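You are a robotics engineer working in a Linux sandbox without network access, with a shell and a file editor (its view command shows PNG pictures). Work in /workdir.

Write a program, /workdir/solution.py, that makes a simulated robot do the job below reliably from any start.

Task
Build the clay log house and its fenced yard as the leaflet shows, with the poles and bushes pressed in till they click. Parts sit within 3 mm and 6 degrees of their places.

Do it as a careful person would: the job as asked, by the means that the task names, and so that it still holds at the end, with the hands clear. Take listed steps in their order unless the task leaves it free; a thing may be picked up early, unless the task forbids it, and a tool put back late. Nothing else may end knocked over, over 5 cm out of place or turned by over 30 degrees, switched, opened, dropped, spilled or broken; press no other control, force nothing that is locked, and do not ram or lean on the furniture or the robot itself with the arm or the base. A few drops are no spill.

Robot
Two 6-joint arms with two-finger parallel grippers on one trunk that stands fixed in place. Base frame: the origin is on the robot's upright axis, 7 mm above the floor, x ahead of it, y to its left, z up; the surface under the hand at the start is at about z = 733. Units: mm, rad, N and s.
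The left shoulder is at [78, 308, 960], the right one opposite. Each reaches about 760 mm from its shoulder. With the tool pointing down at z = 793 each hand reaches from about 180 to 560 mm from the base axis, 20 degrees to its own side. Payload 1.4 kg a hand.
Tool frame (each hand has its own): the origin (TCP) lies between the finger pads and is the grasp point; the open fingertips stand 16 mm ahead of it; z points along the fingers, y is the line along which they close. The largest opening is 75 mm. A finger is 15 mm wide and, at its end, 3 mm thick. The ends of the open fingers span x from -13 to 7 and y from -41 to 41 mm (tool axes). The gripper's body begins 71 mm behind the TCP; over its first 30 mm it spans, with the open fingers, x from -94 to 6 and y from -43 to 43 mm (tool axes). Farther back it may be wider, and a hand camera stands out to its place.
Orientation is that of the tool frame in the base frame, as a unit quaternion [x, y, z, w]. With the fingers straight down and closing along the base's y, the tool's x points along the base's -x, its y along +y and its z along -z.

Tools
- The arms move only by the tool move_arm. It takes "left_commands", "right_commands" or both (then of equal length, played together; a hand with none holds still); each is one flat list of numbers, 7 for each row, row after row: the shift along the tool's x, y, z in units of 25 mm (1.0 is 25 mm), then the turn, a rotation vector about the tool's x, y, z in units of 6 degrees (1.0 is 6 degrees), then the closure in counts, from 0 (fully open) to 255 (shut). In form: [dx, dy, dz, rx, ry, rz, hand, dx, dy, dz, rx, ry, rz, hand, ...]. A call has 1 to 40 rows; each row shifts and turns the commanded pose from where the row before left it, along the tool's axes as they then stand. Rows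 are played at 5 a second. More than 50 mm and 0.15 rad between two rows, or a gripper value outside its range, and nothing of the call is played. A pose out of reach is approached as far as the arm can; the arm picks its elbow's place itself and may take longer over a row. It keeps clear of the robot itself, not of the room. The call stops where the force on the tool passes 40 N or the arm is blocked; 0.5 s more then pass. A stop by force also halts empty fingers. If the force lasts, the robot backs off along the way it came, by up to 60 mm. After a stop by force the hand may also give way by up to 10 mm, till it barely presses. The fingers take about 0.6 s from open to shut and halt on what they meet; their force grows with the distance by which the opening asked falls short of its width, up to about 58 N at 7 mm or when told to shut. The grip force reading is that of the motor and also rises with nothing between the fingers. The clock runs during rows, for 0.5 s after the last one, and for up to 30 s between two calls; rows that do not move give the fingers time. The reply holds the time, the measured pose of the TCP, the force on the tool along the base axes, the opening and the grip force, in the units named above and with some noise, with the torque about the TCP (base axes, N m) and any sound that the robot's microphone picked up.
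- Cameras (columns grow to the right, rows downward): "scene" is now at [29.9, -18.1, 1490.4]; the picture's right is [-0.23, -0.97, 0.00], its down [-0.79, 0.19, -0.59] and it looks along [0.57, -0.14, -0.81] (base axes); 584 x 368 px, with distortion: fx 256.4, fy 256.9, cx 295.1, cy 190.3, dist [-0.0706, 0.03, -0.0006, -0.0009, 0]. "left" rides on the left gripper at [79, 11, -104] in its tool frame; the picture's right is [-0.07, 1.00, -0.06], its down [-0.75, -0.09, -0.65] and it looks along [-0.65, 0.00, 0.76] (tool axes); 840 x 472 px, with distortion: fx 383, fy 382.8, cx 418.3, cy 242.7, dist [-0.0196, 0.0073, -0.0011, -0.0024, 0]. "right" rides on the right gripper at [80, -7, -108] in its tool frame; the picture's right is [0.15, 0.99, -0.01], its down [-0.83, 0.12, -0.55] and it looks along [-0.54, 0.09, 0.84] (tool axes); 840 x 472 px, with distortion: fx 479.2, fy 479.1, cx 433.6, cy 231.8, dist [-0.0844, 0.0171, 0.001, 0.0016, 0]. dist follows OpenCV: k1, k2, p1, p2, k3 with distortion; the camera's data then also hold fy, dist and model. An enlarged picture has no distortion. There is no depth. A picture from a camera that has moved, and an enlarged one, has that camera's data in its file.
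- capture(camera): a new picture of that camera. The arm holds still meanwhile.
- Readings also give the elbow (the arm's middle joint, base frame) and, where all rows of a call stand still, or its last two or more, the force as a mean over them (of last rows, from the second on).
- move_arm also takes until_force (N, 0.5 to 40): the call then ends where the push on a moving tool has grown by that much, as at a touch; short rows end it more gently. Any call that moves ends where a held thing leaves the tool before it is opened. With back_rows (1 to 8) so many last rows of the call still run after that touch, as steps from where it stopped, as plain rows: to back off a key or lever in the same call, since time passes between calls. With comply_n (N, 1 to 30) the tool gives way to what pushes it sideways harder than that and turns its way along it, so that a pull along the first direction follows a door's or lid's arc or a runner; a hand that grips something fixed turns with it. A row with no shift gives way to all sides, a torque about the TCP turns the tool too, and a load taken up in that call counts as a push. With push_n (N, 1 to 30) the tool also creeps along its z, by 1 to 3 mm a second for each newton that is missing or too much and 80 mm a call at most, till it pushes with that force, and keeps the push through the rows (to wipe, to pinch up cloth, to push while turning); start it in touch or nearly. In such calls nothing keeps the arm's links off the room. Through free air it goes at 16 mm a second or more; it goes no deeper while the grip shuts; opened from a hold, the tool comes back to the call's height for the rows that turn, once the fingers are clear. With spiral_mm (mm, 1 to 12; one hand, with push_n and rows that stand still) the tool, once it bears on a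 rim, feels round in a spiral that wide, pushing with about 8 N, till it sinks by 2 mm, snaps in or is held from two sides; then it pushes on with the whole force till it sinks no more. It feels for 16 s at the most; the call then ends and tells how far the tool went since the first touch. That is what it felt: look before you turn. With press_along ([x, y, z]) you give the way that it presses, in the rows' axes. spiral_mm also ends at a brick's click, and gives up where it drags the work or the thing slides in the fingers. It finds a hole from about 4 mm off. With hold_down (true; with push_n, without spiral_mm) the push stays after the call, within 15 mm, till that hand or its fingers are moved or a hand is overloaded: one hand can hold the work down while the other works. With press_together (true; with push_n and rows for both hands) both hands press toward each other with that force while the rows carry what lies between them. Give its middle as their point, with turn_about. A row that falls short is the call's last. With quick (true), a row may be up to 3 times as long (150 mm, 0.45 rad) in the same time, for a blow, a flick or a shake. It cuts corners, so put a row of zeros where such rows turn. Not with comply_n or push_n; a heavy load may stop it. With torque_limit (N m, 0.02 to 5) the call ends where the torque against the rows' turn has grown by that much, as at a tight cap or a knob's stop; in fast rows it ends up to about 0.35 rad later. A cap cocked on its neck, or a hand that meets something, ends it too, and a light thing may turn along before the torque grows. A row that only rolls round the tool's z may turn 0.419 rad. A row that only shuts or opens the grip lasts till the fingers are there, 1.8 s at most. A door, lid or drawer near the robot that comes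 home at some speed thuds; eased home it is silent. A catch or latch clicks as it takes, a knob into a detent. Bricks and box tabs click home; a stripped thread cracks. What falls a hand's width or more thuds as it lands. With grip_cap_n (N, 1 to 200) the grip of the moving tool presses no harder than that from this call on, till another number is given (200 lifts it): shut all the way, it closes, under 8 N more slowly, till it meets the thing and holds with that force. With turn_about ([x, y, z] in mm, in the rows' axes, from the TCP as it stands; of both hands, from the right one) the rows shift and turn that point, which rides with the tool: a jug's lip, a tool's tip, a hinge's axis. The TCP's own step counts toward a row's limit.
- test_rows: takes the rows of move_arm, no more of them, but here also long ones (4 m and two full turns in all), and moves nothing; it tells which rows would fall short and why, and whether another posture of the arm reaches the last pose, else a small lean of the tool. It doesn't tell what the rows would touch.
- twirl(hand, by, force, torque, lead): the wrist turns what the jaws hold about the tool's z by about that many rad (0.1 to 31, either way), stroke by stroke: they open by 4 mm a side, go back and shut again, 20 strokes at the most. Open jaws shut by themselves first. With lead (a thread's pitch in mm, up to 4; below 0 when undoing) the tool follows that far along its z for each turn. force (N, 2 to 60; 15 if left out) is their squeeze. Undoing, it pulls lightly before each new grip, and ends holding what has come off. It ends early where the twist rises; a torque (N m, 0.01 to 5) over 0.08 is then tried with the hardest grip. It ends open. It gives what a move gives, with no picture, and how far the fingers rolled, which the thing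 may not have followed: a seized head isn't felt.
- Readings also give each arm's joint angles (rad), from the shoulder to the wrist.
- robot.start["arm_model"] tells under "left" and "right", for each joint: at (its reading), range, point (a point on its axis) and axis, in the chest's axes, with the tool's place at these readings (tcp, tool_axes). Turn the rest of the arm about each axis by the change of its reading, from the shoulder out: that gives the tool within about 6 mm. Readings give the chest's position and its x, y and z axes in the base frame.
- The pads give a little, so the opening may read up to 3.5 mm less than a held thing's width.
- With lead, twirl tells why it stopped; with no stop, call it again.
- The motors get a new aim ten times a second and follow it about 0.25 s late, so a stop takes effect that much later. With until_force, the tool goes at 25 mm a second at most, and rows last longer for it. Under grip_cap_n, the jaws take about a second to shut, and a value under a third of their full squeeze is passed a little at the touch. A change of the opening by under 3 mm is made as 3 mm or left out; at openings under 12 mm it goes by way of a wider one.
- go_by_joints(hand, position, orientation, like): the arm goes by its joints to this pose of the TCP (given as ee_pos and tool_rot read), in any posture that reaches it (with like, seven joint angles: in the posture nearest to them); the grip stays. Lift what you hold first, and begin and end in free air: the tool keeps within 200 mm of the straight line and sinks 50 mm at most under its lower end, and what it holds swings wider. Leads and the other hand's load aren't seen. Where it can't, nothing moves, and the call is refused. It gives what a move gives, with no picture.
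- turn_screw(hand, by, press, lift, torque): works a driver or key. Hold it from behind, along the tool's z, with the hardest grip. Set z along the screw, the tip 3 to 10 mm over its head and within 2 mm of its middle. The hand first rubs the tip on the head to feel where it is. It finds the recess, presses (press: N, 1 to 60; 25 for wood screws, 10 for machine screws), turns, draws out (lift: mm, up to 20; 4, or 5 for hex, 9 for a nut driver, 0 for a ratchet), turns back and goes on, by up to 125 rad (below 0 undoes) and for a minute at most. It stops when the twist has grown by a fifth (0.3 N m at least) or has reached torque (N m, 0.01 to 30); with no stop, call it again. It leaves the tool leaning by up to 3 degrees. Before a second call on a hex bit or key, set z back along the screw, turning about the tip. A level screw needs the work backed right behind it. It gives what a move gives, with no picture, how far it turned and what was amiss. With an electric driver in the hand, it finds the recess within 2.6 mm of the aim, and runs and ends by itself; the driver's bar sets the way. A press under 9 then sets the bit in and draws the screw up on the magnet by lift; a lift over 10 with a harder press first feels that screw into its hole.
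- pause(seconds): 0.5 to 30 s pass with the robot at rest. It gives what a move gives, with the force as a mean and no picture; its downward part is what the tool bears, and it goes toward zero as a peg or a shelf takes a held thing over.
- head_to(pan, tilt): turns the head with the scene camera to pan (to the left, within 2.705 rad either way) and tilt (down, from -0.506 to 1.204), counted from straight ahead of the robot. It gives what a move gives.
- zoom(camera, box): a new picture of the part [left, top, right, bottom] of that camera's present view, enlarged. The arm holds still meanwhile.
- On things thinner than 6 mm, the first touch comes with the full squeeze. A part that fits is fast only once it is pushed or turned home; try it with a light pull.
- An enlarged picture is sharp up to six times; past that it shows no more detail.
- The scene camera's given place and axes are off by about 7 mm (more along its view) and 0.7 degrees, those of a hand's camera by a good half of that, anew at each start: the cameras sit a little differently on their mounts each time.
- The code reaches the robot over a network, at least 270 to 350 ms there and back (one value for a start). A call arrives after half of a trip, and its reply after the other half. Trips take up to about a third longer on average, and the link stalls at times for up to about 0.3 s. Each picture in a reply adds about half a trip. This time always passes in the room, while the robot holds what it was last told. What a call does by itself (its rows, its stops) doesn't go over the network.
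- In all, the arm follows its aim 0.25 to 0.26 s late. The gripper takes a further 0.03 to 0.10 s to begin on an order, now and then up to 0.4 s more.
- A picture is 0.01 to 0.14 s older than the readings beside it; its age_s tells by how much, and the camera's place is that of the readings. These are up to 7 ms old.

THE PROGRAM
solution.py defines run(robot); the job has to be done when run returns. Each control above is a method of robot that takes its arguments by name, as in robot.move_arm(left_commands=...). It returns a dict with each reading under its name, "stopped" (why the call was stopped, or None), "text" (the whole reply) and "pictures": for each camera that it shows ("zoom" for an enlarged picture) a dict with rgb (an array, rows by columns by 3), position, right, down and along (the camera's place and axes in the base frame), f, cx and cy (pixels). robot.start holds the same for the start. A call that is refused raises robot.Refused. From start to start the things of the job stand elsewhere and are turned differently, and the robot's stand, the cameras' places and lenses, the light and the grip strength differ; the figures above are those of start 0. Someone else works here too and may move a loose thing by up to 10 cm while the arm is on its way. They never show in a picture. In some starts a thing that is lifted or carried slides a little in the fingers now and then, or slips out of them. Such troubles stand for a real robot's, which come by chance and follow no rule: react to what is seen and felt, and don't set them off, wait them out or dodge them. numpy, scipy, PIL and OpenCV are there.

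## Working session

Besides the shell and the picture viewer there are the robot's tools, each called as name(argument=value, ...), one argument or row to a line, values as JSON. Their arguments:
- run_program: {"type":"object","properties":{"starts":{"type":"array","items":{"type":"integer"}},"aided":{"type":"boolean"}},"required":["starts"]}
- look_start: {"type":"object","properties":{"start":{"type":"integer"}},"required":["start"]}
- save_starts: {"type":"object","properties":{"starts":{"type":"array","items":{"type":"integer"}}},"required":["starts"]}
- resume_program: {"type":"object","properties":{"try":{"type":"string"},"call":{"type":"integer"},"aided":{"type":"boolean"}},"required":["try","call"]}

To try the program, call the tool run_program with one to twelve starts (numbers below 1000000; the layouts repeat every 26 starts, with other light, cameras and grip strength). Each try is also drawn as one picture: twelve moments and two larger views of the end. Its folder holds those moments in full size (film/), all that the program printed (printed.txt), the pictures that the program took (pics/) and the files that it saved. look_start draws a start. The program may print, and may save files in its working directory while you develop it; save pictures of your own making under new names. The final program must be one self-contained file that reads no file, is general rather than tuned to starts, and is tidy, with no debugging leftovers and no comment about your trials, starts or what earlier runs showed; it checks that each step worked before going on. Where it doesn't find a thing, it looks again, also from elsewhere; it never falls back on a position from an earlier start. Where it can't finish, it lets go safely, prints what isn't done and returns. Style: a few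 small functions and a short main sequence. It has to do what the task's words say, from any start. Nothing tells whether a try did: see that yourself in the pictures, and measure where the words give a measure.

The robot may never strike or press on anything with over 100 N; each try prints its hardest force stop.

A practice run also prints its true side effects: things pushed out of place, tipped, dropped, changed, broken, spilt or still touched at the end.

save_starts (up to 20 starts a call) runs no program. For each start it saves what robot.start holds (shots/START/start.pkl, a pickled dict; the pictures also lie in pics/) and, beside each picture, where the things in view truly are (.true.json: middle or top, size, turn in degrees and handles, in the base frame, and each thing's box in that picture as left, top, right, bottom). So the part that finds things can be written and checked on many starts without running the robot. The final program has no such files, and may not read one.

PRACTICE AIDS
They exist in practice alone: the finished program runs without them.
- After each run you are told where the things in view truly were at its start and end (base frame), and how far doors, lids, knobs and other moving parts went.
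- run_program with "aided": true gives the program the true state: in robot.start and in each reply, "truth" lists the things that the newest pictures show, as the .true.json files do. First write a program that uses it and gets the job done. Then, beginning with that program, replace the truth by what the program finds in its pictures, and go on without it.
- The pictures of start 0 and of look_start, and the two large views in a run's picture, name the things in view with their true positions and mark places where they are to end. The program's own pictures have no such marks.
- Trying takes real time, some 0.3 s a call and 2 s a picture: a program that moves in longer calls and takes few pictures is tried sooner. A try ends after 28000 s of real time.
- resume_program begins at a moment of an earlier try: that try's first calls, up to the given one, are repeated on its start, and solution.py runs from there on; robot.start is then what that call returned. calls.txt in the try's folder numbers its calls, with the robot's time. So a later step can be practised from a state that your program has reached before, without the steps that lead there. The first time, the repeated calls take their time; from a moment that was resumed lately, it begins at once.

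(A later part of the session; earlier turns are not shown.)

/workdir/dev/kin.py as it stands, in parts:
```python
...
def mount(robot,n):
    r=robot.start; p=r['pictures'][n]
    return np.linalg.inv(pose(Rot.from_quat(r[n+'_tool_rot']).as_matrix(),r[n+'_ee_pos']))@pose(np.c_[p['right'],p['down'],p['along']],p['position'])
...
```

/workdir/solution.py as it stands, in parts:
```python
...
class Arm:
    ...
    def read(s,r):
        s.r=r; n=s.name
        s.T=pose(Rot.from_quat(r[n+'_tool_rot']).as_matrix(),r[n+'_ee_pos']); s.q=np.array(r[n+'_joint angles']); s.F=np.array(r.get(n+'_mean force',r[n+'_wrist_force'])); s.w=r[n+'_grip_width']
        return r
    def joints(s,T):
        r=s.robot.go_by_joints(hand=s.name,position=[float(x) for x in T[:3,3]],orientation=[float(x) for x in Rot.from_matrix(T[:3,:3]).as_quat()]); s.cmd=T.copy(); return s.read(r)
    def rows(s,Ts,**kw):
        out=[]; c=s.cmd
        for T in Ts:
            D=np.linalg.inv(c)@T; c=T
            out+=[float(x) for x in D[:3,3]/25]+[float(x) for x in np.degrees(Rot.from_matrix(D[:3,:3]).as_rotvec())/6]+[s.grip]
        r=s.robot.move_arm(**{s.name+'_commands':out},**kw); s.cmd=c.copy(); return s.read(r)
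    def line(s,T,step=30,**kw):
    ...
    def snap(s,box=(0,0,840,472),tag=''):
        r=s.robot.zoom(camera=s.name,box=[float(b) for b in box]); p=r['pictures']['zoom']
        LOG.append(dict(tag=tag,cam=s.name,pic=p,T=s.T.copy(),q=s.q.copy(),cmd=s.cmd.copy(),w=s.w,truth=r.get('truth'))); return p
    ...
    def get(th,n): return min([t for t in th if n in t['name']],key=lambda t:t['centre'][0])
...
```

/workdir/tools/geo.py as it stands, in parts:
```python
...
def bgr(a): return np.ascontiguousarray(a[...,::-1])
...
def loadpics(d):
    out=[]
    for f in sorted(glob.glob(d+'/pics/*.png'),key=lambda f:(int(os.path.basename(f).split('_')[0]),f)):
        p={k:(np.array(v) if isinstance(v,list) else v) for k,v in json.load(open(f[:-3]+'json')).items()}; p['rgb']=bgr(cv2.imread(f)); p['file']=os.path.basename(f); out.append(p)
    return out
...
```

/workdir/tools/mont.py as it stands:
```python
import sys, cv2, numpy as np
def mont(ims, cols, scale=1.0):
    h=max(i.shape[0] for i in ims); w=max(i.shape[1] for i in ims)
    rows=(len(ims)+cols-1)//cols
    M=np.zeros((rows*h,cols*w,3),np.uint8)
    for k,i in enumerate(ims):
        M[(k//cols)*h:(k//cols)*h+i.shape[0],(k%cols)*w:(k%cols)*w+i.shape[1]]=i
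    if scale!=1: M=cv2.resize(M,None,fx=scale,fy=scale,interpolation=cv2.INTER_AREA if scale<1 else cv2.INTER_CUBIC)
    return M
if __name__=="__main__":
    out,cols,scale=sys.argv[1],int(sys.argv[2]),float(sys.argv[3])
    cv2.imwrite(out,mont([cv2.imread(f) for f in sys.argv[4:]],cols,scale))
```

```bash
cd /workdir && df -h . | tail -1 && du -sh runs shots && mkdir -p src && cat > src/a_geometry.py <<'EOF'
"""Builds the clay log house and its fenced yard, in the leaflet's order.

The head camera finds the lawn and the parts. The lawn's speckles then serve as the target that calibrates both
arms and that ties each close picture to the work. One hand carries a part, the other watches it from the side.
Lengths are in mm, joint angles in rad, other angles in degrees. Poses are 4 x 4 matrices.
"""
from itertools import product

import cv2
import numpy as np
from numpy.linalg import inv, norm
from scipy.optimize import least_squares
from scipy.spatial.transform import Rotation


class Trouble(Exception):
    """A step did not work out."""


# ---------------------------------------------------------------- poses

def shift(x=0.0, y=0.0, z=0.0):
    pose = np.eye(4)
    pose[:3, 3] = x, y, z
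    return pose


def turn(axis, degrees):
    i, j = {'x': (1, 2), 'y': (2, 0), 'z': (0, 1)}[axis]
    pose, angle = np.eye(4), np.radians(degrees)
    pose[i, i] = pose[j, j] = np.cos(angle)
    pose[j, i], pose[i, j] = np.sin(angle), -np.sin(angle)
    return pose


def twist(vector):
    """The pose that a shift and a rotation vector stand for."""
    pose = shift(*vector[:3])
    pose[:3, :3] = cv2.Rodrigues(np.radians(vector[3:6]))[0]
    return pose


def untwist(pose):
    return np.r_[pose[:3, 3], np.degrees(Rotation.from_matrix(pose[:3, :3]).as_rotvec())]


def apply(pose, points):
    return np.asarray(points, float) @ pose[:3, :3].T + pose[:3, 3]


def nudged(pose, vector):
    """The pose, shifted and turned about its own origin along the outer axes."""
    return shift(*pose[:3, 3]) @ twist(vector) @ shift(*-pose[:3, 3]) @ pose


def difference(pose, other):
    """The nudge that takes other to pose."""
    return np.r_[pose[:3, 3] - other[:3, 3], untwist(pose @ inv(other))[3:]]


def heading(vector):
    return np.degrees(np.arctan2(vector[1], vector[0]))


def unit(vectors):
    return vectors / np.maximum(norm(vectors, axis=-1, keepdims=True), 1e-9)


DOWN = turn('y', 180)

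EOF
cat > src/c_views.py <<'EOF'

# ---------------------------------------------------------------- pictures

class View:
    """A picture without distortion, with its lens matrix and its camera's pose."""

    def __init__(self, rgb, lens, pose):
        self.rgb, self.lens, self.pose = rgb, lens, pose

    def project(self, points):
        rays = apply(inv(self.pose), points) @ self.lens.T
        return rays[..., :2] / np.maximum(rays[..., 2:], 5)

    def ray(self, pixels):
        pixels = np.asarray(pixels, float)
        return unit(np.insert(pixels, 2, 1, -1) @ inv(self.lens).T @ self.pose[:3, :3].T)

    def ground(self, pixels, height):
        rays = self.ray(pixels)
        return self.pose[:3, 3] + rays * (height - self.pose[2, 3]) / np.minimum(rays[..., 2:], -0.01)

    def scale(self, point):
        """Pixels to the mm at a point."""
        return self.lens[0, 0] / max(apply(inv(self.pose), point)[2], 20)

    def flat(self, plane, half, step):
        """The picture laid onto a square of a plane, and the map from there to its own pixels."""
        grid = [[step, 0, -half], [0, step, -half], [0, 0, 1]]
        mapping = self.lens @ (inv(self.pose) @ plane)[:3, [0, 1, 3]] @ grid
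        size = round(2 * half / step) + 1
        flags = cv2.INTER_LINEAR | cv2.WARP_INVERSE_MAP
        return cv2.warpPerspective(self.rgb, mapping, (size, size), flags=flags), mapping

    def locate(self, points, pixels, guess):
        """The pose, near a guess, of a thing whose points show at these pixels."""
        start = untwist(inv(self.pose) @ guess)[:, None]
        _, turning, place = cv2.solvePnP(points, pixels, self.lens, None, np.radians(start[3:]), start[:3].copy(), True)
        return self.pose @ twist(np.r_[place.ravel(), np.degrees(turning.ravel())])


def as_view(picture):
    pose = shift(*picture['position'])
    pose[:3, :3] = Rotation.from_matrix(np.c_[picture['right'], picture['down'], picture['along']]).as_matrix()
    lens = np.array([[picture['f'], 0, picture['cx']], [0, picture['f'], picture['cy']], [0, 0, 1]])
    return View(picture['rgb'], lens, pose)


def enlarge(robot, camera, whole, point, times):
    """A new picture round a point, so many times larger than the camera's whole view."""
    size = np.array(robot.start['pictures'][camera]['rgb'].shape[1::-1])
    half = size / 2 / np.clip(times, 1, 6)
    middle = np.clip(whole.project(point), half, size - half)
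    box = np.r_[middle - half, middle + half].round(2).tolist()
    return as_view(robot.zoom(camera=camera, box=box)['pictures']['zoom'])


def blur(image, sigma):
    return cv2.GaussianBlur(image.astype(np.float32), (0, 0), sigma)


def summit(scores):
    """Column and row of the highest score, to a fraction of a pixel."""
    inner = scores[1:-1, 1:-1]
    row, column = np.add(np.unravel_index(inner.argmax(), inner.shape), 1)
    before, top, after = np.c_[scores[row, column - 1:column + 2], scores[row - 1:row + 2, column]]
    return [column, row] + vertex(before, top, after)


def vertex(before, top, after):
    return np.clip((before - after) / (2 * np.minimum(before - 2 * top + after, -1e-6)), -1, 1)


def through(mapping, pixels):
    return cv2.perspectiveTransform(np.array([pixels], float), mapping)[0]


class Head:
    """The scene camera."""

    def __init__(self, robot):
        self.robot, self.correction = robot, np.eye(4)
        robot.head_to(pan=0, tilt=1.05)
        self.whole = self.overview()

    def overview(self):
        rows, columns = self.robot.start['pictures']['scene']['rgb'].shape[:2]
        return as_view(self.robot.zoom(camera='scene', box=[0, 0, columns, rows])['pictures']['zoom'])

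    def look(self, point, times):
        view = enlarge(self.robot, 'scene', self.whole, point, times)
        view.pose = self.correction @ view.pose
        return view

    def survey(self, height):
        """The table as if seen straight from above, at 1 mm a pixel, pieced together from enlarged pictures."""
        whole = self.overview()
        whole.pose = self.correction @ whole.pose
        x, y, z = whole.pose[:3, 3]
        lens = np.array([[z - height, 0, 700 - y], [0, z - height, 820 - x], [0, 0, 1]])
        plan = View(None, lens, shift(x, y, z) @ turn('z', 90) @ DOWN)
        wide, _ = repaint(whole, plan)
        plan.rgb, best = wide.copy(), 0
        for ahead, left in product((270, 560), (-520, -180, 160, 500)):
            tile, margin = repaint(self.look((ahead, left, height), 4), plan)
            tile = np.dstack([matched(tile[..., k], wide[..., k], margin > 8) for k in range(3)])
            plan.rgb[margin > best] = tile[margin > best]
            best = np.maximum(best, margin)
        return plan


def repaint(view, plan):
    """A picture turned into the plan's, and how far each pixel lies from its border."""
    mapping = view.lens @ view.pose[:3, :3].T @ plan.pose[:3, :3] @ inv(plan.lens)
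    margin = cv2.distanceTransform(np.pad(np.ones(np.subtract(view.rgb.shape[:2], 4), np.uint8), 2), cv2.DIST_C, 3)
    flags = cv2.INTER_LINEAR | cv2.WARP_INVERSE_MAP
    return [cv2.warpPerspective(image, mapping, (1450, 760), flags=flags) for image in (view.rgb, margin)]


def matched(channel, model, where):
    """A colour channel, exposed like the model's."""
    gain = np.median((model[where] + 1.0) / (channel[where] + 1.0))
    return np.clip(channel * gain, 0, 255).astype(np.uint8)


# ---------------------------------------------------------------- the lawn

LAWN_THICKNESS = 18
HOLES = np.array([(side * x, y, 0.0) for side in (-1, 1)
                  for x, y in ((62, -86), (24, -86), (82, -48), (42, -48), (82, 24), (82, 84))])
STONES = np.array([(1.5, -88, 0), (-1.5, -66, 0), (1.5, -44, 0), (-1.5, -22, 0)])
DOWELS = np.array([(x, y, 0.0) for x in (-42, 42) for y in (5, 71)])
GRAIN = 0.4  # mm a pixel in maps of the lawn


def speckles(rgb):
    light = np.log(rgb[..., :2].sum(2) + 20.0)
    return np.clip(blur(light, 0.8) - blur(light, 3), -0.15, 0.15)


def spot_lawn(view):
    """Roughly where the lawn's top is: the greenest square, with its stones to the front."""
    plane, half, step = shift(450, 0, 755), 400, 2
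    rgb = view.flat(plane, half, step)[0] + 10.0
    green = blur(np.log(rgb[..., 1] / rgb[..., 0]) + 0.3 * np.log(rgb[..., 1] / rgb[..., 2]), 1.5)
    _, level, _, (column, row) = cv2.minMaxLoc(cv2.blur(green, (75, 75)))
    mask = (green > (level + np.median(green)) / 2).astype(np.uint8)
    labels = cv2.connectedComponents(cv2.morphologyEx(mask, cv2.MORPH_OPEN, np.ones((9, 9))))[1]
    counts = np.bincount(labels[max(row - 30, 0):row + 30, max(column - 30, 0):column + 30].ravel(), minlength=2)
    middle, size, angle = cv2.minAreaRect(np.argwhere(labels == counts[1:].argmax() + 1)[:, ::-1])
    if not 160 < step * min(size) <= step * max(size) < 250:
        raise Trouble('the lawn is not in sight')
    poses = [plane @ shift(*np.multiply(middle, step) - half) @ turn('z', angle + k) for k in (0, 90, 180, 270)]
    spots = [((apply(inv(plane) @ pose, STONES) + half) / step).round().astype(int) for pose in poses]
    return poses[np.argmin([green[at[:, 1], at[:, 0]].mean() for at in spots])]


class Lawn:
    """The lawn's pose, and the pattern of its grass by which any picture of it is located."""

    def __init__(self, head):
        self.pose = spot_lawn(head.whole)
        view = head.look(self.pose[:3, 3], 5.5)
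        self.pose = spot_lawn(view)
        for reach in (20, 6, 3):
            self.pose = self.by_holes(view, reach)
        self.pattern = speckles(view.flat(self.pose, 100, GRAIN)[0])

    def by_holes(self, view, reach):
        rgb, mapping = view.flat(self.pose, 120, GRAIN)
        shade = np.clip(rgb[..., 1] / cv2.medianBlur(rgb[..., 1], 51).clip(1), 0.45, 0.9).astype(np.float32)
        hole = blur(np.hypot(*np.mgrid[-14:15, -14:15]) > 3.35 / GRAIN, 1)
        scores = cv2.matchTemplate(shade, hole, cv2.TM_CCOEFF_NORMED)
        corners = ((HOLES[:, :2] + 120) / GRAIN).round().astype(int) - 14 - reach
        found = [summit(scores[j:j + 2 * reach + 1, i:i + 2 * reach + 1]) + (i + 14, j + 14) for i, j in corners]
        pose = self.agreed(view, HOLES, found, mapping, self.pose, 3, 7)
        if pose is None:
            raise Trouble("the lawn's holes are not in sight")
        return pose

    @staticmethod
    def agreed(view, points, found, mapping, guess, slack, quorum):
        """The pose on which most of the matches agree, or None."""
        if len(points) < quorum:
            return None
        points, found = np.array(points, float), np.array(found, float)
        good = cv2.findHomography(points[:, :2] / GRAIN, found, cv2.RANSAC, slack, maxIters=5000)[1].ravel() > 0
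        if good.sum() < quorum or np.linalg.eigvalsh(np.cov(points[good, :2].T))[0] < 100:
            return None
        return view.locate(points[good], through(mapping, found[good]), guess)

    def by_patches(self, view, guess, reach, slack):
        rgb, mapping = view.flat(guess, 100 + reach * GRAIN, GRAIN)
        seen, points, found = speckles(rgb), [], []
        for j, i in product(range(6, 464, 19), range(18, 452, 18)):
            patch = self.pattern[j:j + 33, i:i + 33]
            scores = cv2.matchTemplate(seen[j:j + 33 + 2 * reach, i:i + 33 + 2 * reach], patch, cv2.TM_CCOEFF_NORMED)
            if patch.std() > 0.015 and 0.55 < scores[1:-1, 1:-1].max() < 0.999:
                points.append(((i + 16) * GRAIN - 100, (j + 16) * GRAIN - 100, 0))
                found.append(summit(scores) + (i + 16, j + 16))
        return self.agreed(view, points, found, mapping, guess, slack, 25)

    def by_keypoints(self, view):
        rgb, mapping = view.flat(self.pose, 260, GRAIN)
        sift = cv2.SIFT_create(8000)
        (known, marks), (seen, candidates) = [sift.detectAndCompute((128 + 800 * image).astype(np.uint8), None)
                                              for image in (self.pattern, speckles(rgb))]
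        if len(seen) < 20:
            return None
        pairs = [a for a, b in cv2.BFMatcher().knnMatch(marks, candidates, 2) if a.distance < 0.8 * b.distance]
        points = [(*np.multiply(known[pair.queryIdx].pt, GRAIN) - 100, 0) for pair in pairs]
        return self.agreed(view, points, [seen[pair.trainIdx].pt for pair in pairs], mapping, self.pose, 4, 10)

    def seen_in(self, view):
        """The lawn's pose as this picture has it, or None."""
        pose = self.by_patches(view, self.pose, 20, 2)
        if pose is None:
            pose = self.by_keypoints(view)
        for reach, slack in ((8, 2), (3, 1)):
            pose = None if pose is None else self.by_patches(view, pose, reach, slack)
        return pose

EOF
cat > src/e_arm.py <<'EOF'

# ---------------------------------------------------------------- the arms

UPPER_ARM, FOREARM, FOREARM_BEND, WRIST = 264, 252.24, 0.2402, 74
HAND = shift(44, 0, 166.3)
JOINT_LOW = np.array([-2.58, -1.53, 0.3, -1.53, 0.04, -2.05])
JOINT_HIGH = np.array([3.0, 2.05, 3.05, 1.53, 3.1, 2.05])
STIFFNESS = np.array([80e3, 80e3, 80e3, 10e3, 10e3, 10e3])  # N mm / rad


class Arm:
    """One arm with its gripper and camera. Poses and angles are the true ones unless they are called read."""

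    def __init__(self, robot, name):
        self.robot, self.name = robot, name
        self.side = 1 if name == 'right' else -1
        self.shoulder = np.array([60, -300 * self.side, 960.0])
        self.offsets = np.zeros(6)
        self.opening = 75
        self.note(robot.start)
        self.command = self.read
        camera = as_view(robot.start['pictures'][name])
        self.lens = camera.lens
        self.mount = self.read_mount = inv(self.read) @ camera.pose

    def links(self, angles):
        """The shoulder, the elbow and the two wrist joints."""
        slopes = np.cumsum(angles[1:4]) - [0, FOREARM_BEND, 0]
        steps = np.c_[np.sin(slopes), np.zeros(3), np.cos(slopes)] * [[UPPER_ARM], [FOREARM], [WRIST]]
        swing = turn('z', np.degrees(self.side * angles[0]))
        return self.shoulder + apply(swing, np.cumsum([(20, 0, 0), *steps], 0))

    def forward(self, angles):
        swing, *pitches, lean, roll = np.degrees(angles)
        wrist = shift(*self.links(angles)[-1]) @ turn('z', self.side * swing) @ turn('y', sum(pitches))
        return wrist @ turn('x', self.side * (lean - 90)) @ turn('z', self.side * roll) @ HAND

    def inverse(self, pose):
        """The joint angles for a pose; one that is too far off is drawn in at its height."""
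        x, y, z = apply(pose, -HAND[:3, 3]) - self.shoulder
        axes = turn('z', -heading((x, y))) @ pose
        pitch = np.arctan2(axes[0, 2], axes[2, 2]) % (2 * np.pi)
        up = np.clip(z - WRIST * np.cos(pitch), -500, 500)
        out = min(np.hypot(x, y) - 20 - WRIST * np.sin(pitch), np.sqrt(513 ** 2 - up ** 2))
        bend = np.arccos(max((out ** 2 + up ** 2 - UPPER_ARM ** 2 - FOREARM ** 2) / (2 * UPPER_ARM * FOREARM), -1))
        upper = np.arctan2(out, up) - np.arctan2(FOREARM * np.sin(bend), UPPER_ARM + FOREARM * np.cos(bend))
        lean, roll = -np.arcsin(np.clip(axes[1, 2], -1, 1)), np.arctan2(axes[1, 0], axes[1, 1])
        return np.array([self.side * np.arctan2(y, x), upper, bend + FOREARM_BEND,
                         pitch - upper - bend - FOREARM_BEND, np.pi / 2 + self.side * lean, self.side * roll])

    def slack(self, pose):
        """How many mm a pose lies within the arm's reach; a joint's limit counts like a lever of 200 mm."""
        angles = self.inverse(pose)
        links = self.links(angles)
        stretch = 506 - norm(links[2] - links[0]) - norm(links[3] - apply(pose, -HAND[:3, 3]))
        return min(stretch, 200 * (np.minimum(angles - JOINT_LOW, JOINT_HIGH - angles).min() - 0.08))

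    def jacobian(self, angles, point=(0, 0, 0)):
        """How a point of the tool moves with each joint."""
        here = apply(self.forward(angles), point)
        return np.array([apply(self.forward(angles + step), point) - here for step in 1e-5 * np.eye(6)]).T / 1e-5

    def note(self, reply):
        self.reply = reply
        self.read = self.forward(np.delete(reply[self.name + '_joint angles'], 2))
        self.read[:3, 3] = reply[self.name + '_ee_pos']
        self.width = reply[self.name + '_grip_width']

    @property
    def angles(self):
        return self.inverse(self.read) + self.offsets

    @property
    def pose(self):
        return self.forward(self.angles)

    @property
    def aim(self):
        """The joint angles last commanded."""
        return self.inverse(self.command) + self.offsets

    def jump(self, pose):
        """Goes to a pose in free air by the robot's own choice of way."""
        target = self.forward(self.inverse(pose) - self.offsets)
        self.note(self.robot.go_by_joints(hand=self.name, position=target[:3, 3].tolist(),
                                          orientation=Rotation.from_matrix(target[:3, :3]).as_quat().tolist()))
        self.command = target

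    def play(self, path, **options):
        """Goes through a list of joint angles, one row each, or more where a step is too long for one."""
        rows, last = [], self.aim
        for angles in path:
            step = untwist(inv(self.forward(last)) @ self.forward(angles))
            count = int(max(norm(step[:3]) / 30, norm(step[3:]) / 6, abs(angles - last).sum() / 0.14,
                            abs(angles - last)[:3].max() / 0.07)) + 1
            for between in np.linspace(last, angles, count + 1)[1:]:
                target = self.forward(between - self.offsets)
                step = untwist(inv(self.command) @ target)
                rows.append([*step[:3] / 25, *step[3:] / 6, round(255 * (1 - self.opening / 75))])
                self.command = target
            last = angles
        for first in range(0, len(rows), 40):
            commands = {self.name + '_commands': np.ravel(rows[first:first + 40]).tolist()}
            self.note(self.robot.move_arm(**commands, **options))
            if self.reply['stopped']:
                self.command = self.read
                raise Trouble(self.reply['stopped'])

    def look(self, point, radius):
        """A new picture that shows so many mm round a point."""
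        whole = View(None, self.lens, self.pose @ self.mount)
        view = enlarge(self.robot, self.name, whole, point, self.lens[1, 2] / radius / whole.scale(point))
        self.read = view.pose @ inv(self.read_mount)
        view.pose = self.pose @ self.mount
        return view

    def gazing(self, point, distance, bearing, dip, roll=0):
        """The tool's pose from which the camera sees a point above the fingers, along a bearing and downward."""
        camera = shift(*point) @ turn('z', bearing - 90) @ turn('x', -90 - dip) @ shift(z=-distance)
        return camera @ turn('z', roll) @ turn('x', -10) @ inv(self.mount)

    def parked(self):
        return shift(330, self.shoulder[1], 1180) @ turn('y', -45) @ DOWN


# ---------------------------------------------------------------- calibration

FINGERTIPS = np.array([(6.3, -39, 15.7), (6.3, 39, 15.7)])


def fingertip_rays(views, tool):
    """The directions, in the camera's axes, of the tips of the open fingers, which alone are dark in all views."""
    light = np.max([blur(view.rgb.max(2), 1) for view in views], 0)
    view, rays = views[-1], []
    for tip, flank in zip(view.project(apply(tool, FINGERTIPS)), view.project(apply(tool, FINGERTIPS - (6, 0, 10)))):
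        along = unit(tip - flank)
        offset = np.dstack(np.mgrid[:light.shape[0], :light.shape[1]][::-1]) - tip
        near = norm(offset, axis=2) < 0.17 * view.lens[0, 0]
        dark = near & (light < np.mean(np.percentile(light[near], (1, 50))))
        labels = cv2.connectedComponents(dark.astype(np.uint8))[1]
        finger = offset[labels == np.bincount(labels[dark]).argmax()]
        front = (finger @ along).max()
        end = finger[finger @ along > front - 0.005 * view.lens[0, 0]].mean(0)
        rays.append(view.ray(tip + end + along * (front - end @ along)) @ view.pose[:3, :3])
    return np.array(rays)


def sightings(arm, lawn):
    """Joint readings, each with the lawn's pose in the camera's frame, and the directions of the fingertips."""
    middle, found, tips = lawn.pose[:3, 3], [], []
    bearing = heading(middle - arm.shoulder)
    for distance, aside, dip, roll in ((430, 0, 45, 0), (400, -45, 50, 20), (330, -65, 65, -15), (320, -20, 80, 20),
                                       (320, 40, 75, -20), (330, 25, 60, 25), (320, 0, 62, -30), (400, -20, 48, -25)):
        pose = arm.gazing(middle, distance, bearing - arm.side * aside, dip, arm.side * roll)
        arm.play([np.clip(arm.inverse(pose), JOINT_LOW + 0.1, JOINT_HIGH - 0.1)])
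        view = arm.look(middle, 140)
        seen = lawn.seen_in(view)
        if seen is not None:
            found.append((arm.angles, inv(view.pose) @ seen))
        if 50 <= dip <= 62:
            tips.append(arm.look(apply(arm.pose, FINGERTIPS.mean(0)), 38))
            rays = fingertip_rays(tips, arm.pose)
    arm.play([arm.inverse(arm.parked())])
    if len(found) < 4:
        raise Trouble(f'the {arm.name} camera does not make out the lawn')
    return found, rays


def calibrate(arms, head, lawn):
    """Finds the errors of the joints' readings and of the cameras' places, with the lawn's true pose."""
    data = [sightings(arm, lawn) for arm in arms]
    level = shift(*lawn.pose[:3, 3]) @ turn('z', heading(lawn.pose[:, 0]))

    def misfits(values):
        pose = level @ shift(*values[24:27]) @ turn('z', values[27])
        out = [values[24:] / (15, 15, 15, 1.5)]
        for arm, (found, rays), own in zip(arms, data, values[:24].reshape(2, 12)):
            arm.offsets, arm.mount = np.radians(own[:6]), arm.read_mount @ twist(own[6:])
            out.append(own / np.repeat((3, 3, 6, 0.3), 3))
            out.append((unit(apply(inv(arm.mount), FINGERTIPS)) - rays).ravel() / 0.001)
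            out += [difference(arm.forward(angles + arm.offsets), pose @ inv(arm.mount @ seen)) / np.repeat((1, 0.2), 3)
                    for angles, seen in found]
        return np.concatenate(out)

    best = least_squares(misfits, least_squares(misfits, np.zeros(28)).x, loss='cauchy', f_scale=3).x
    misfits(best)
    pose = level @ shift(*best[24:27]) @ turn('z', best[27])
    head.correction, lawn.pose = pose @ inv(lawn.pose), pose

EOF
cat > dev/dbg.py <<'EOF'

# ---- development hooks
import pickle, time, traceback
np.set_printoptions(precision=2, suppress=True, linewidth=200)
LOG=[]; REPLIES=[]
def P(*a):
    print(*a,file=open('dbg.txt','a'))
class Spy:
    def __init__(s,robot): s.r=robot; s.start=robot.start; s.Refused=robot.Refused; s.n=0; s.t=0
    def __getattr__(s,name):
        def call(**kw):
            r=getattr(s.r,name)(**kw); s.n+=1; s.t=r.get('time_s',s.t)
            REPLIES.append((name,kw,{k:({c:{a:b for a,b in p.items() if a!='rgb'} for c,p in v.items()} if k=='pictures' else v) for k,v in r.items()}))
            return r
        return call
_ls=least_squares
def least_squares(f,x,**kw):
    r=_ls(f,x,**kw)
    if len(x)==28 and kw: P('cal',r.x,'\nres',f(r.x))
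    return r
_run=run
def run(robot):
    global SPY
    SPY=Spy(robot); t0=time.time()
    try: _run(SPY)
    finally:
        pickle.dump(dict(start=dict(robot.start),replies=REPLIES,log=LOG),open('log.pkl','wb')); print('real s',round(time.time()-t0),'cpu',round(time.process_time()))
EOF
cat > dev/m1.py <<'EOF'
def run(robot):
    arms=[Arm(robot,n) for n in ('left','right')]
    for arm in arms: arm.jump(arm.parked())
    head=Head(robot); lawn=Lawn(head)
    calibrate(arms,head,lawn); print(untwist(lawn.pose)+[0,0,21,0,0,0])
    plan=head.survey(lawn.pose[2,3]-18); LOG.append(dict(plan=plan.__dict__,lawn=lawn.pose))
    for arm in arms:
        c=np.array([480,lawn.pose[1,3]-arm.side*300,lawn.pose[2,3]])
        for d,b,dip in ((330,0,55),(300,20,75)):
            arm.play([arm.inverse(arm.gazing(c,d,b,dip))]); LOG.append(arm.look(c,300).__dict__)
        arm.play([arm.inverse(arm.parked())])
EOF
cat src/*.py dev/m1.py dev/dbg.py > solution.py
cat > dev/t1.py <<'EOF'
import glob,pickle,time,sys
for f in sorted(glob.glob('/workdir/src/*.py')): exec(compile(open(f).read(),f,'exec'))
sys.path.insert(0,'/workdir/tools'); from geo import loadpics
for s in (9,17,19):
    P=loadpics(f'runs/012_start{s}')
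    class H:
        whole=as_view(P[3]); look=lambda *a:as_view(P[4])
    print(untwist(spot_lawn(H.whole)),untwist(spot_lawn(H.look()))); L=Lawn(H); print(untwist(L.pose))
    for p in P[7:70:9]:
        t=time.time(); r=L.seen_in(as_view(p)); print(None if r is None else difference(r,L.pose),round(time.time()-t,2))
EOF
python3 dev/t1.py
```

```text
/dev/vda        252G  2.0G   80G   3% /
423M	runs
169M	shots
[ 504.15  -31.93  755.     -0.     -0.   -110.56] [ 503.56  -33.35  755.     -0.     -0.   -110.38]
[ 503.16  -33.42  756.95    0.65   -0.82 -110.46]
[-8.21  0.51  4.65  1.21  1.62 -1.45] 0.42
[-7.28  3.77  4.41  1.34  1.64 -1.2 ] 0.45
[-9.06  0.93  4.54  1.11  1.66 -1.35] 0.4
[-11.88   1.44   5.59   1.02   1.82  -1.42] 0.4
[-11.37   0.86   5.32   1.     1.82  -1.47] 0.41
[-16.05  -6.73   7.13  -4.51   2.43   1.2 ] 1.43
[-11.83  -5.25  11.07  -4.3    1.92   1.18] 1.23
[509.31  18.75 755.     0.     0.   -83.88] [509.22  17.44 755.     0.     0.   -83.99]
[512.45  17.56 753.51  -0.31   0.21 -83.91]
[-4.13 -5.37  3.01  1.25  0.21 -0.18] 0.43
[  2.94 -11.65   4.95   1.31   0.27  -0.23] 0.44
[  3.21 -11.15   6.22   1.36   0.26  -0.34] 0.44
[512.79  25.23 755.     0.     0.   -80.18] [512.53  23.99 755.     0.     0.   -80.38]
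[510.21  23.91 761.1   -0.34  -0.13 -80.37]
[ -3.14 -14.61 -11.65  -0.53   0.58  -1.12] 1.31
[ -4.98 -11.64  -5.7   -0.47   0.57  -0.91] 1.29
[ -4.21 -13.4   -4.6   -0.54   0.44  -0.69] 1.14
```

run_program(
  starts=[0,4,10],
)

```text
start 0: the program crashed; ended at 219 s after 70 calls; force stops 0; side effects: none; picture: runs/020_start0/film.png
truly, at the start (base frame, mm): log house lawn middle [484.0, -78.0, 772.0], turned -102.0 degrees; lower side wall middle [561.0, -435.0, 756.0], turned -91.0 degrees; lower side wall middle [446.0, -298.0, 756.0], turned -91.0 degrees; doorway wall middle [464.0, 363.0, 751.0], turned 7.0 degrees; plain end wall middle [504.0, -299.0, 756.0], turned -91.0 degrees; window wall middle [445.0, -434.0, 752.0], turned -91.0 degrees; window wall middle [562.0, -299.0, 752.0], turned -91.0 degrees; log gable middle [387.0, -433.0, 770.0], turned -89.0 degrees; log gable middle [388.0, -297.0, 770.0], turned 89.0 degrees; plank door middle [520.0, 302.0, 755.0], turned -93.0 degrees; ridge beam middle [212.0, -451.0, 738.0], turned -20.0 degrees; roof half middle [451.0, 119.0, 778.0], turned -102.0 degrees; roof half middle [468.0, 266.0, 778.0], turned -97.0 degrees; long fence middle [511.0, 109.0, 759.0], turned -93.0 degrees; long fence middle [516.0, 214.0, 759.0], turned -93.0 degrees; short fence middle [565.0, 89.0, 759.0], turned -93.0 degrees
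truly, at the end (base frame, mm): log house lawn middle [484.0, -78.0, 772.0], turned -102.0 degrees; lower side wall middle [561.0, -435.0, 756.0], turned -91.0 degrees; lower side wall middle [446.0, -298.0, 756.0], turned -91.0 degrees; doorway wall middle [464.0, 363.0, 751.0], turned 7.0 degrees; plain end wall middle [504.0, -299.0, 756.0], turned -91.0 degrees; window wall middle [445.0, -434.0, 752.0], turned -91.0 degrees; window wall middle [562.0, -299.0, 752.0], turned -91.0 degrees; log gable middle [387.0, -433.0, 770.0], turned -89.0 degrees; log gable middle [388.0, -297.0, 770.0], turned 89.0 degrees; plank door middle [520.0, 302.0, 755.0], turned -93.0 degrees; ridge beam middle [212.0, -451.0, 738.0], turned -20.0 degrees; roof half middle [451.0, 119.0, 778.0], turned -102.0 degrees; roof half middle [468.0, 266.0, 778.0], turned -97.0 degrees; long fence middle [511.0, 109.0, 759.0], turned -93.0 degrees; long fence middle [516.0, 214.0, 759.0], turned -93.0 degrees; short fence middle [565.0, 89.0, 759.0], turned -93.0 degrees
[ 483.78  -93.55  770.6     0.      0.   -104.42]
real s 174 cpu 23
Traceback (most recent call last):
  File "solution.py", line 516, in run
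    try: _run(SPY)
         ~~~~^^^^^
  File "solution.py", line 491, in run
    arm.play([arm.inverse(arm.parked())])
    ~~~~~~~~^^^^^^^^^^^^^^^^^^^^^^^^^^^^^
  File "solution.py", line 398, in play
    raise Trouble(self.reply['stopped'])
<run_path>.Trouble: stopped in row 38 (left hand): the arm was blocked; the commanded pose is now the measured one

start 4: the program ran to its end; ended at 258 s after 79 calls; force stops 0; side effects: none; picture: runs/020_start4/film.png
truly, at the start (base frame, mm): log house lawn middle [540.0, 164.0, 775.0], turned 174.0 degrees; lower side wall middle [624.0, -200.0, 759.0], turned -92.0 degrees; lower side wall middle [511.0, -61.0, 759.0], turned -92.0 degrees; doorway wall middle [377.0, 403.0, 754.0], turned 88.0 degrees; plain end wall middle [569.0, -62.0, 759.0], turned -92.0 degrees; window wall middle [508.0, -197.0, 754.0], turned -92.0 degrees; window wall middle [627.0, -64.0, 754.0], turned -92.0 degrees; log gable middle [450.0, -195.0, 772.0], turned -92.0 degrees; log gable middle [453.0, -59.0, 772.0], turned -92.0 degrees; plank door middle [502.0, 554.0, 758.0], turned -95.0 degrees; ridge beam middle [297.0, -61.0, 741.0], turned -8.0 degrees; roof half middle [421.0, 384.0, 780.0], turned -97.0 degrees; roof half middle [433.0, 521.0, 780.0], turned -95.0 degrees; long fence middle [486.0, 362.0, 761.0], turned -95.0 degrees; long fence middle [495.0, 467.0, 761.0], turned -95.0 degrees; short fence middle [538.0, 341.0, 761.0], turned -95.0 degrees
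truly, at the end (base frame, mm): log house lawn middle [540.0, 164.0, 775.0], turned 174.0 degrees; lower side wall middle [624.0, -200.0, 759.0], turned -92.0 degrees; lower side wall middle [511.0, -61.0, 759.0], turned -92.0 degrees; doorway wall middle [377.0, 403.0, 754.0], turned 88.0 degrees; plain end wall middle [569.0, -62.0, 759.0], turned -92.0 degrees; window wall middle [508.0, -197.0, 754.0], turned -92.0 degrees; window wall middle [627.0, -64.0, 754.0], turned -92.0 degrees; log gable middle [450.0, -195.0, 772.0], turned -92.0 degrees; log gable middle [453.0, -59.0, 772.0], turned -92.0 degrees; plank door middle [502.0, 554.0, 758.0], turned -95.0 degrees; ridge beam middle [297.0, -61.0, 741.0], turned -8.0 degrees; roof half middle [421.0, 384.0, 780.0], turned -97.0 degrees; roof half middle [433.0, 521.0, 780.0], turned -95.0 degrees; long fence middle [486.0, 362.0, 761.0], turned -95.0 degrees; long fence middle [495.0, 467.0, 761.0], turned -95.0 degrees; short fence middle [538.0, 341.0, 761.0], turned -95.0 degrees
[527.61 169.8  776.12   0.     0.   174.27]
real s 200 cpu 25

start 10: the program crashed; ended at 230 s after 71 calls; force stops 0; side effects: none; picture: runs/020_start10/film.png
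truly, at the start (base frame, mm): log house lawn middle [527.0, -43.0, 785.0], turned -77.0 degrees; lower side wall middle [618.0, -392.0, 770.0], turned 94.0 degrees; lower side wall middle [606.0, -257.0, 769.0], turned -86.0 degrees; doorway wall middle [554.0, -396.0, 769.0], turned 93.0 degrees; plain end wall middle [548.0, -260.0, 769.0], turned 94.0 degrees; window wall middle [499.0, -400.0, 764.0], turned -86.0 degrees; window wall middle [396.0, 279.0, 759.0], turned -94.0 degrees; log gable middle [441.0, -403.0, 782.0], turned -86.0 degrees; log gable middle [432.0, -267.0, 782.0], turned -86.0 degrees; plank door middle [520.0, 362.0, 768.0], turned -91.0 degrees; ridge beam middle [609.0, 340.0, 764.0], turned -23.0 degrees; roof half middle [447.0, 173.0, 790.0], turned -94.0 degrees; roof half middle [627.0, -397.0, 784.0], turned 2.0 degrees; long fence middle [516.0, 169.0, 771.0], turned 89.0 degrees; long fence middle [518.0, 274.0, 771.0], turned -91.0 degrees; short fence middle [570.0, 151.0, 771.0], turned -91.0 degrees
truly, at the end (base frame, mm): log house lawn middle [527.0, -43.0, 785.0], turned -77.0 degrees; lower side wall middle [618.0, -392.0, 770.0], turned 94.0 degrees; lower side wall middle [606.0, -257.0, 769.0], turned -86.0 degrees; doorway wall middle [554.0, -396.0, 769.0], turned 93.0 degrees; plain end wall middle [548.0, -260.0, 769.0], turned 94.0 degrees; window wall middle [499.0, -400.0, 764.0], turned -86.0 degrees; window wall middle [396.0, 279.0, 759.0], turned -94.0 degrees; log gable middle [441.0, -403.0, 782.0], turned -86.0 degrees; log gable middle [432.0, -267.0, 782.0], turned -86.0 degrees; plank door middle [520.0, 362.0, 768.0], turned -91.0 degrees; ridge beam middle [609.0, 340.0, 764.0], turned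 -23.0 degrees; roof half middle [447.0, 173.0, 790.0], turned -94.0 degrees; roof half middle [627.0, -397.0, 784.0], turned 2.0 degrees; long fence middle [516.0, 169.0, 771.0], turned 89.0 degrees; long fence middle [518.0, 274.0, 771.0], turned -91.0 degrees; short fence middle [570.0, 151.0, 771.0], turned -91.0 degrees
[522.84 -34.26 785.6    0.     0.   -75.97]
real s 183 cpu 28
Traceback (most recent call last):
  File "solution.py", line 516, in run
    try: _run(SPY)
         ~~~~^^^^^
  File "solution.py", line 491, in run
    arm.play([arm.inverse(arm.parked())])
    ~~~~~~~~^^^^^^^^^^^^^^^^^^^^^^^^^^^^^
  File "solution.py", line 398, in play
    raise Trouble(self.reply['stopped'])
<run_path>.Trouble: stopped in row 4 (left hand): the arm was blocked (forearm on something outside); the commanded pose is now the measured one
```

```bash
cd /workdir && cat runs/020_start0/dbg.txt | cut -c1-200 | head -12; awk '{printf "%s:%s:%s ",$1,$2,substr($4,1,1)}' runs/020_start10/calls.txt; ls runs/020_start10/film; python3 -c "
import sys; sys.path.insert(0,'tools')
from geo import *
ims=[]
for s in (0,10,4):
    D=pickle.load(open(f'runs/020_start{s}/log.pkl','rb'))
    ims.append(cv2.resize(bgr(D['log'][0]['plan']['rgb']),None,fx=.6,fy=.6,interpolation=cv2.INTER_AREA))
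    im=cv2.imread(sorted(glob.glob(f'runs/020_start{s}/film/*.png'))[-3]); ims.append(cv2.resize(im,None,fx=456/im.shape[0],fy=456/im.shape[0]))
    r=D['replies'][-1][2]; print(r['left_ee_pos'],r['left_elbow'],r['left_joint angles'],r['left_wrist_force'])
cv2.imwrite('v/a.png',mont(ims,2,1))
"
```

```text
cal [  1.59  -0.25   0.55  -3.29  -0.67   0.85   2.39   0.14  -9.51  -0.09   0.01  -0.21  -3.1   -0.04   1.     1.07  -2.32  -0.59  -1.92  -1.86  -0.05   0.05   0.21  -0.28  16.09 -10.5   -4.98  -1.84
res [  1.07  -0.7   -0.33  -1.22   0.53  -0.08   0.18  -1.1   -0.22   0.28   0.4    0.02  -1.59  -0.31   0.03  -0.71   0.36   0.41   0.18  -0.    -0.4   -0.07  -0.83  -0.11  -0.42   0.18   0.03   0.9
   0.09   0.57  -1.26   0.13   0.79   0.48 -11.52  -7.28   6.02  -1.76  -1.31  -5.43   0.38  -0.23   0.04  -0.24  -0.47  -0.57   0.55  -0.45   0.17   0.04   0.02  -0.11   0.44  -0.13   0.56  -0.65
   0.53   0.21   0.78   0.45  -0.48  -0.63   0.91   0.56  -0.57   0.34  -1.31   0.46   0.23   0.36  -1.03  -0.01   0.33   0.36  -0.77  -0.2   -0.32  -0.31  -0.01   0.18   0.69  -0.95  -0.57  -0.09
  -0.18   0.02  -0.17  -0.     2.47  -0.29   0.25  -0.52   0.14  -1.94  -0.93  -0.64  -1.05  -0.23  -0.34  -0.75  -0.91   1.24  -0.47   1.67   1.63   1.25   1.05   0.47   0.39   0.26  -0.61   0.79
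   0.88   0.29   0.53   0.72   0.79   0.25  -0.16  -0.03   1.24   1.02   1.31  -0.29  -0.6   -0.17   1.03   0.45   0.69  -0.1   -1.11  -0.11  -0.69  -0.53  -0.03  -0.42]
1:1.2:g 2:2.8:g 3:4.2:h 4:4.6:z 5:5.2:z 6:14.3:m 7:18.0:m 8:18.3:z 9:28.7:m 10:33.2:m 11:33.6:z 12:35.5:z 13:44.0:m 14:44.4:z 15:54.8:m 16:59.8:m 17:60.2:z 18:64.0:m 19:64.4:z 20:68.1:m 21:68.4:z 22:70.2:z 23:79.3:m 24:82.7:m 25:83.0:z 26:85.2:z 27:88.1:m 28:88.5:z 29:98.7:m 30:101.2:m 31:110.1:m 32:113.0:m 33:113.3:z 34:123.5:m 35:128.0:m 36:128.4:z 37:130.2:z 38:139.1:m 39:139.4:z 40:149.7:m 41:154.5:m 42:154.8:z 43:158.6:m 44:159.0:z 45:162.9:m 46:163.3:z 47:165.1:z 48:174.3:m 49:177.3:m 50:177.7:z 51:179.6:z 52:182.6:m 53:182.9:z 54:193.3:m 55:195.3:m 56:196.4:z 57:197.0:z 58:197.6:z 59:198.2:z 60:198.7:z 61:199.3:z 62:199.8:z 63:200.4:z 64:200.9:z 65:210.0:m 66:212.1:m 67:212.5:z 68:218.2:m 69:218.5:z 70:227.5:m 71:229.8:m 00_0s.png
01_14s.png
02_36s.png
03_55s.png
04_68s.png
05_85s.png
06_110s.png
07_130s.png
08_150s.png
09_174s.png
10_210s.png
11_230s.png
[405.8, 387.1, 1018.1] [104.0, 322.1, 1222.1] [-0.461, 0.11, 0.0, 1.632, 1.002, 1.016, -0.326] [1.0, -0.7, 0.5]
[427.8, 376.3, 1093.1] [131.9, 339.2, 1216.9] [-0.501, 0.236, 0.0, 1.267, 1.237, 0.876, 0.108] [0.0, -2.3, -1.6]
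[295.2, 428.3, 1197.1] [-21.0, 195.1, 1174.9] [-0.918, -0.618, 0.0, 1.84, 0.768, 0.979, 0.457] [1.3, -0.5, -1.4]
```

View /workdir/v/a.png

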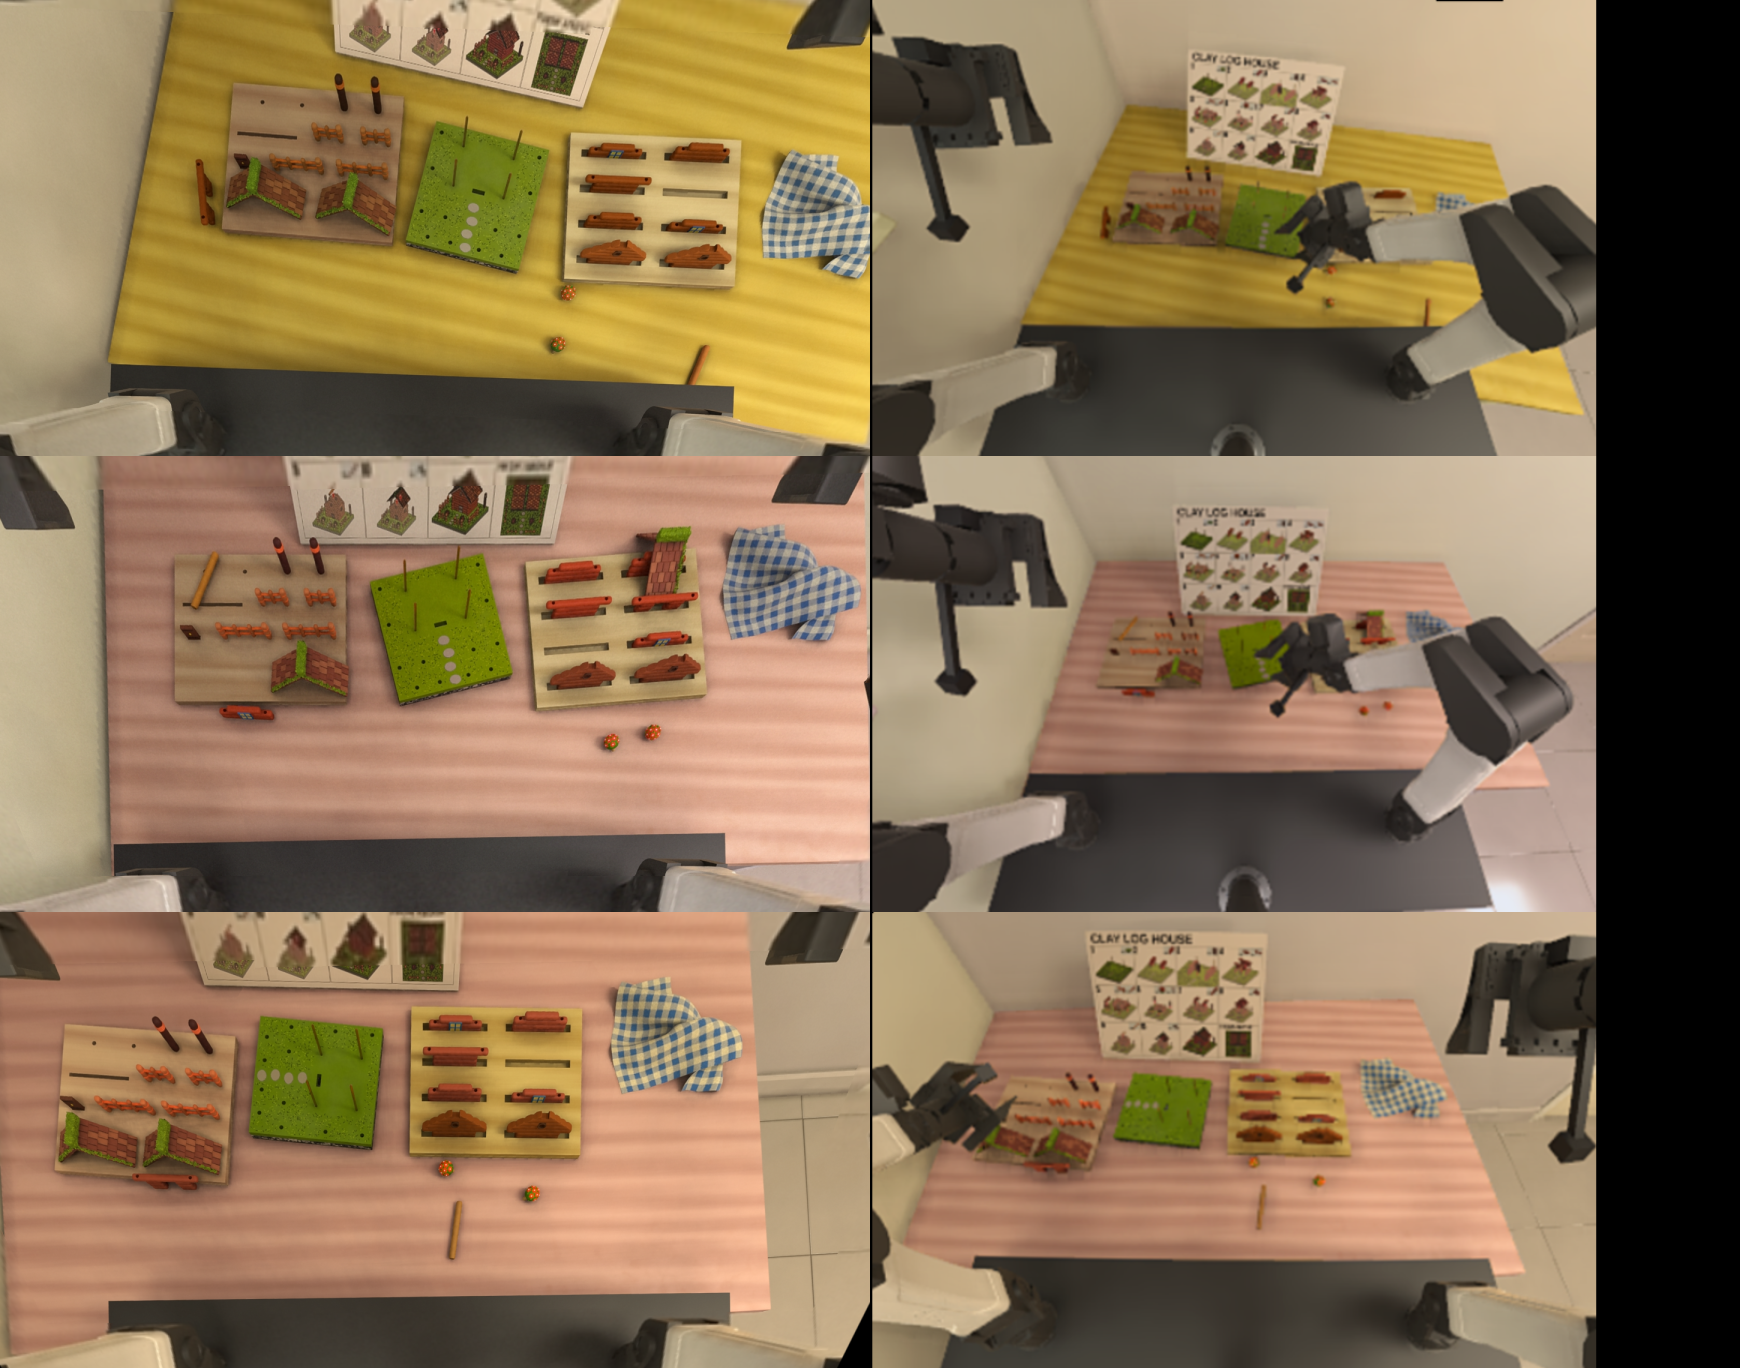

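```bash
cd /workdir && cat > dev/env.py <<'EOF'
import glob,pickle,time,sys,os
for f in sorted(glob.glob('/workdir/src/*.py')): exec(compile(open(f).read(),f,'exec'))
sys.path.insert(0,'/workdir/tools'); from geo import loadpics,bgr,mont
np.set_printoptions(precision=2, suppress=True, linewidth=200)
class RB:
    def __init__(s,start): s.start=start
def mkarms(s=0):
    rb=RB(pickle.load(open(f'/workdir/shots/{s}/start.pkl','rb'))); return [Arm(rb,n) for n in ('left','right')]
EOF
cat > dev/t2.py <<'EOF'
exec(open('/workdir/dev/env.py').read())
arms=mkarms(); rng=np.random.default_rng(0)
lawns=[shift(525,0,760),shift(490,-110,750),shift(550,200,760),shift(570,0,760)]
def posefor(a,c,L):
    p=np.array([c[0],-a.side*c[1],c[2]]); d=L[:3,3]-p
    return a.gazing(L[:3,3],norm(d),heading(d),np.degrees(np.arcsin(-d[2]/norm(d))),a.side*c[3]),np.degrees(np.arcsin(-d[2]/norm(d)))
C=[]
for c in product((150,230,310,390,470),(-50,30,110,190,270),(1000,1060,1120,1180),(-60,-30,0,30,60)):
    good=True
    for a in arms:
        for L in lawns:
            T,dip=posefor(a,c,L); q=a.inverse(T)
            if a.slack(T)<0 or T[2,3]<900 or dip<28 or (a.side<0 and a.links(q)[1:,1].max()>370): good=False;break
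        if not good: break
    if good: C.append(c)
print(len(C))
a=arms[1]; L=lawns[0]
def J(c):
    q=a.inverse(posefor(a,c,L)[0]); seen=inv(a.forward(q)@a.mount)@L
    f=lambda x:difference(a.forward(q+np.radians(np.r_[0,x[:5]])),L@shift(*x[8:11])@turn('z',x[11])@inv(a.mount@twist(np.r_[0,0,0,x[5:8]])@seen))/np.repeat((1,.2),3)
    j=np.array([f(e*1e-3)/1e-3 for e in np.eye(12)]).T; return j.T@j
I=np.array([J(c) for c in C]); P0=np.diag(1/np.array([3]*5+[.3]*3+[100]*4)**2)
S=list(rng.choice(len(C),8))
for it in range(24):
    B=P0+I[S[1:]].sum(0); cost=np.einsum('nii->ni',inv(B+I))[:,:5].sum(1); cost[S[1:]]=1e9; S=S[1:]+[cost.argmin()]
print(sorted(C[k] for k in S),np.sqrt(np.diag(inv(P0+I[S].sum(0)))))
for k in sorted(S): print(C[k],a.inverse(posefor(a,C[k],L)[0]),posefor(a,C[k],L)[1].round(),posefor(a,C[k],L)[0][:3,3])
EOF
python3 dev/t2.py
```

```text
3
[(150, 190, 1060, 60), (150, 190, 1060, 60), (150, 190, 1060, 60), (150, 190, 1060, 60), (150, 190, 1060, 60), (150, 190, 1060, 60), (230, 110, 1000, 60), (310, 110, 1060, 60)] [0.45 0.58 0.9  0.23 0.44 0.22 0.25 0.28 0.83 2.05 2.91 0.26]
(150, 190, 1060, 60) [ 1.57 -0.18  2.55  0.54  2.75 -0.81] 36.0 [ 226.39 -117.57  975.13]
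(150, 190, 1060, 60) [ 1.57 -0.18  2.55  0.54  2.75 -0.81] 36.0 [ 226.39 -117.57  975.13]
(150, 190, 1060, 60) [ 1.57 -0.18  2.55  0.54  2.75 -0.81] 36.0 [ 226.39 -117.57  975.13]
(150, 190, 1060, 60) [ 1.57 -0.18  2.55  0.54  2.75 -0.81] 36.0 [ 226.39 -117.57  975.13]
(150, 190, 1060, 60) [ 1.57 -0.18  2.55  0.54  2.75 -0.81] 36.0 [ 226.39 -117.57  975.13]
(150, 190, 1060, 60) [ 1.57 -0.18  2.55  0.54  2.75 -0.81] 36.0 [ 226.39 -117.57  975.13]
(230, 110, 1000, 60) [ 1.27  0.32  2.35 -0.1   2.65 -1.19] 37.0 [311.46 -47.52 912.  ]
(310, 110, 1060, 60) [ 1.08  0.15  2.21  0.16  2.34 -1.47] 51.0 [362.39 -49.4  951.06]
```

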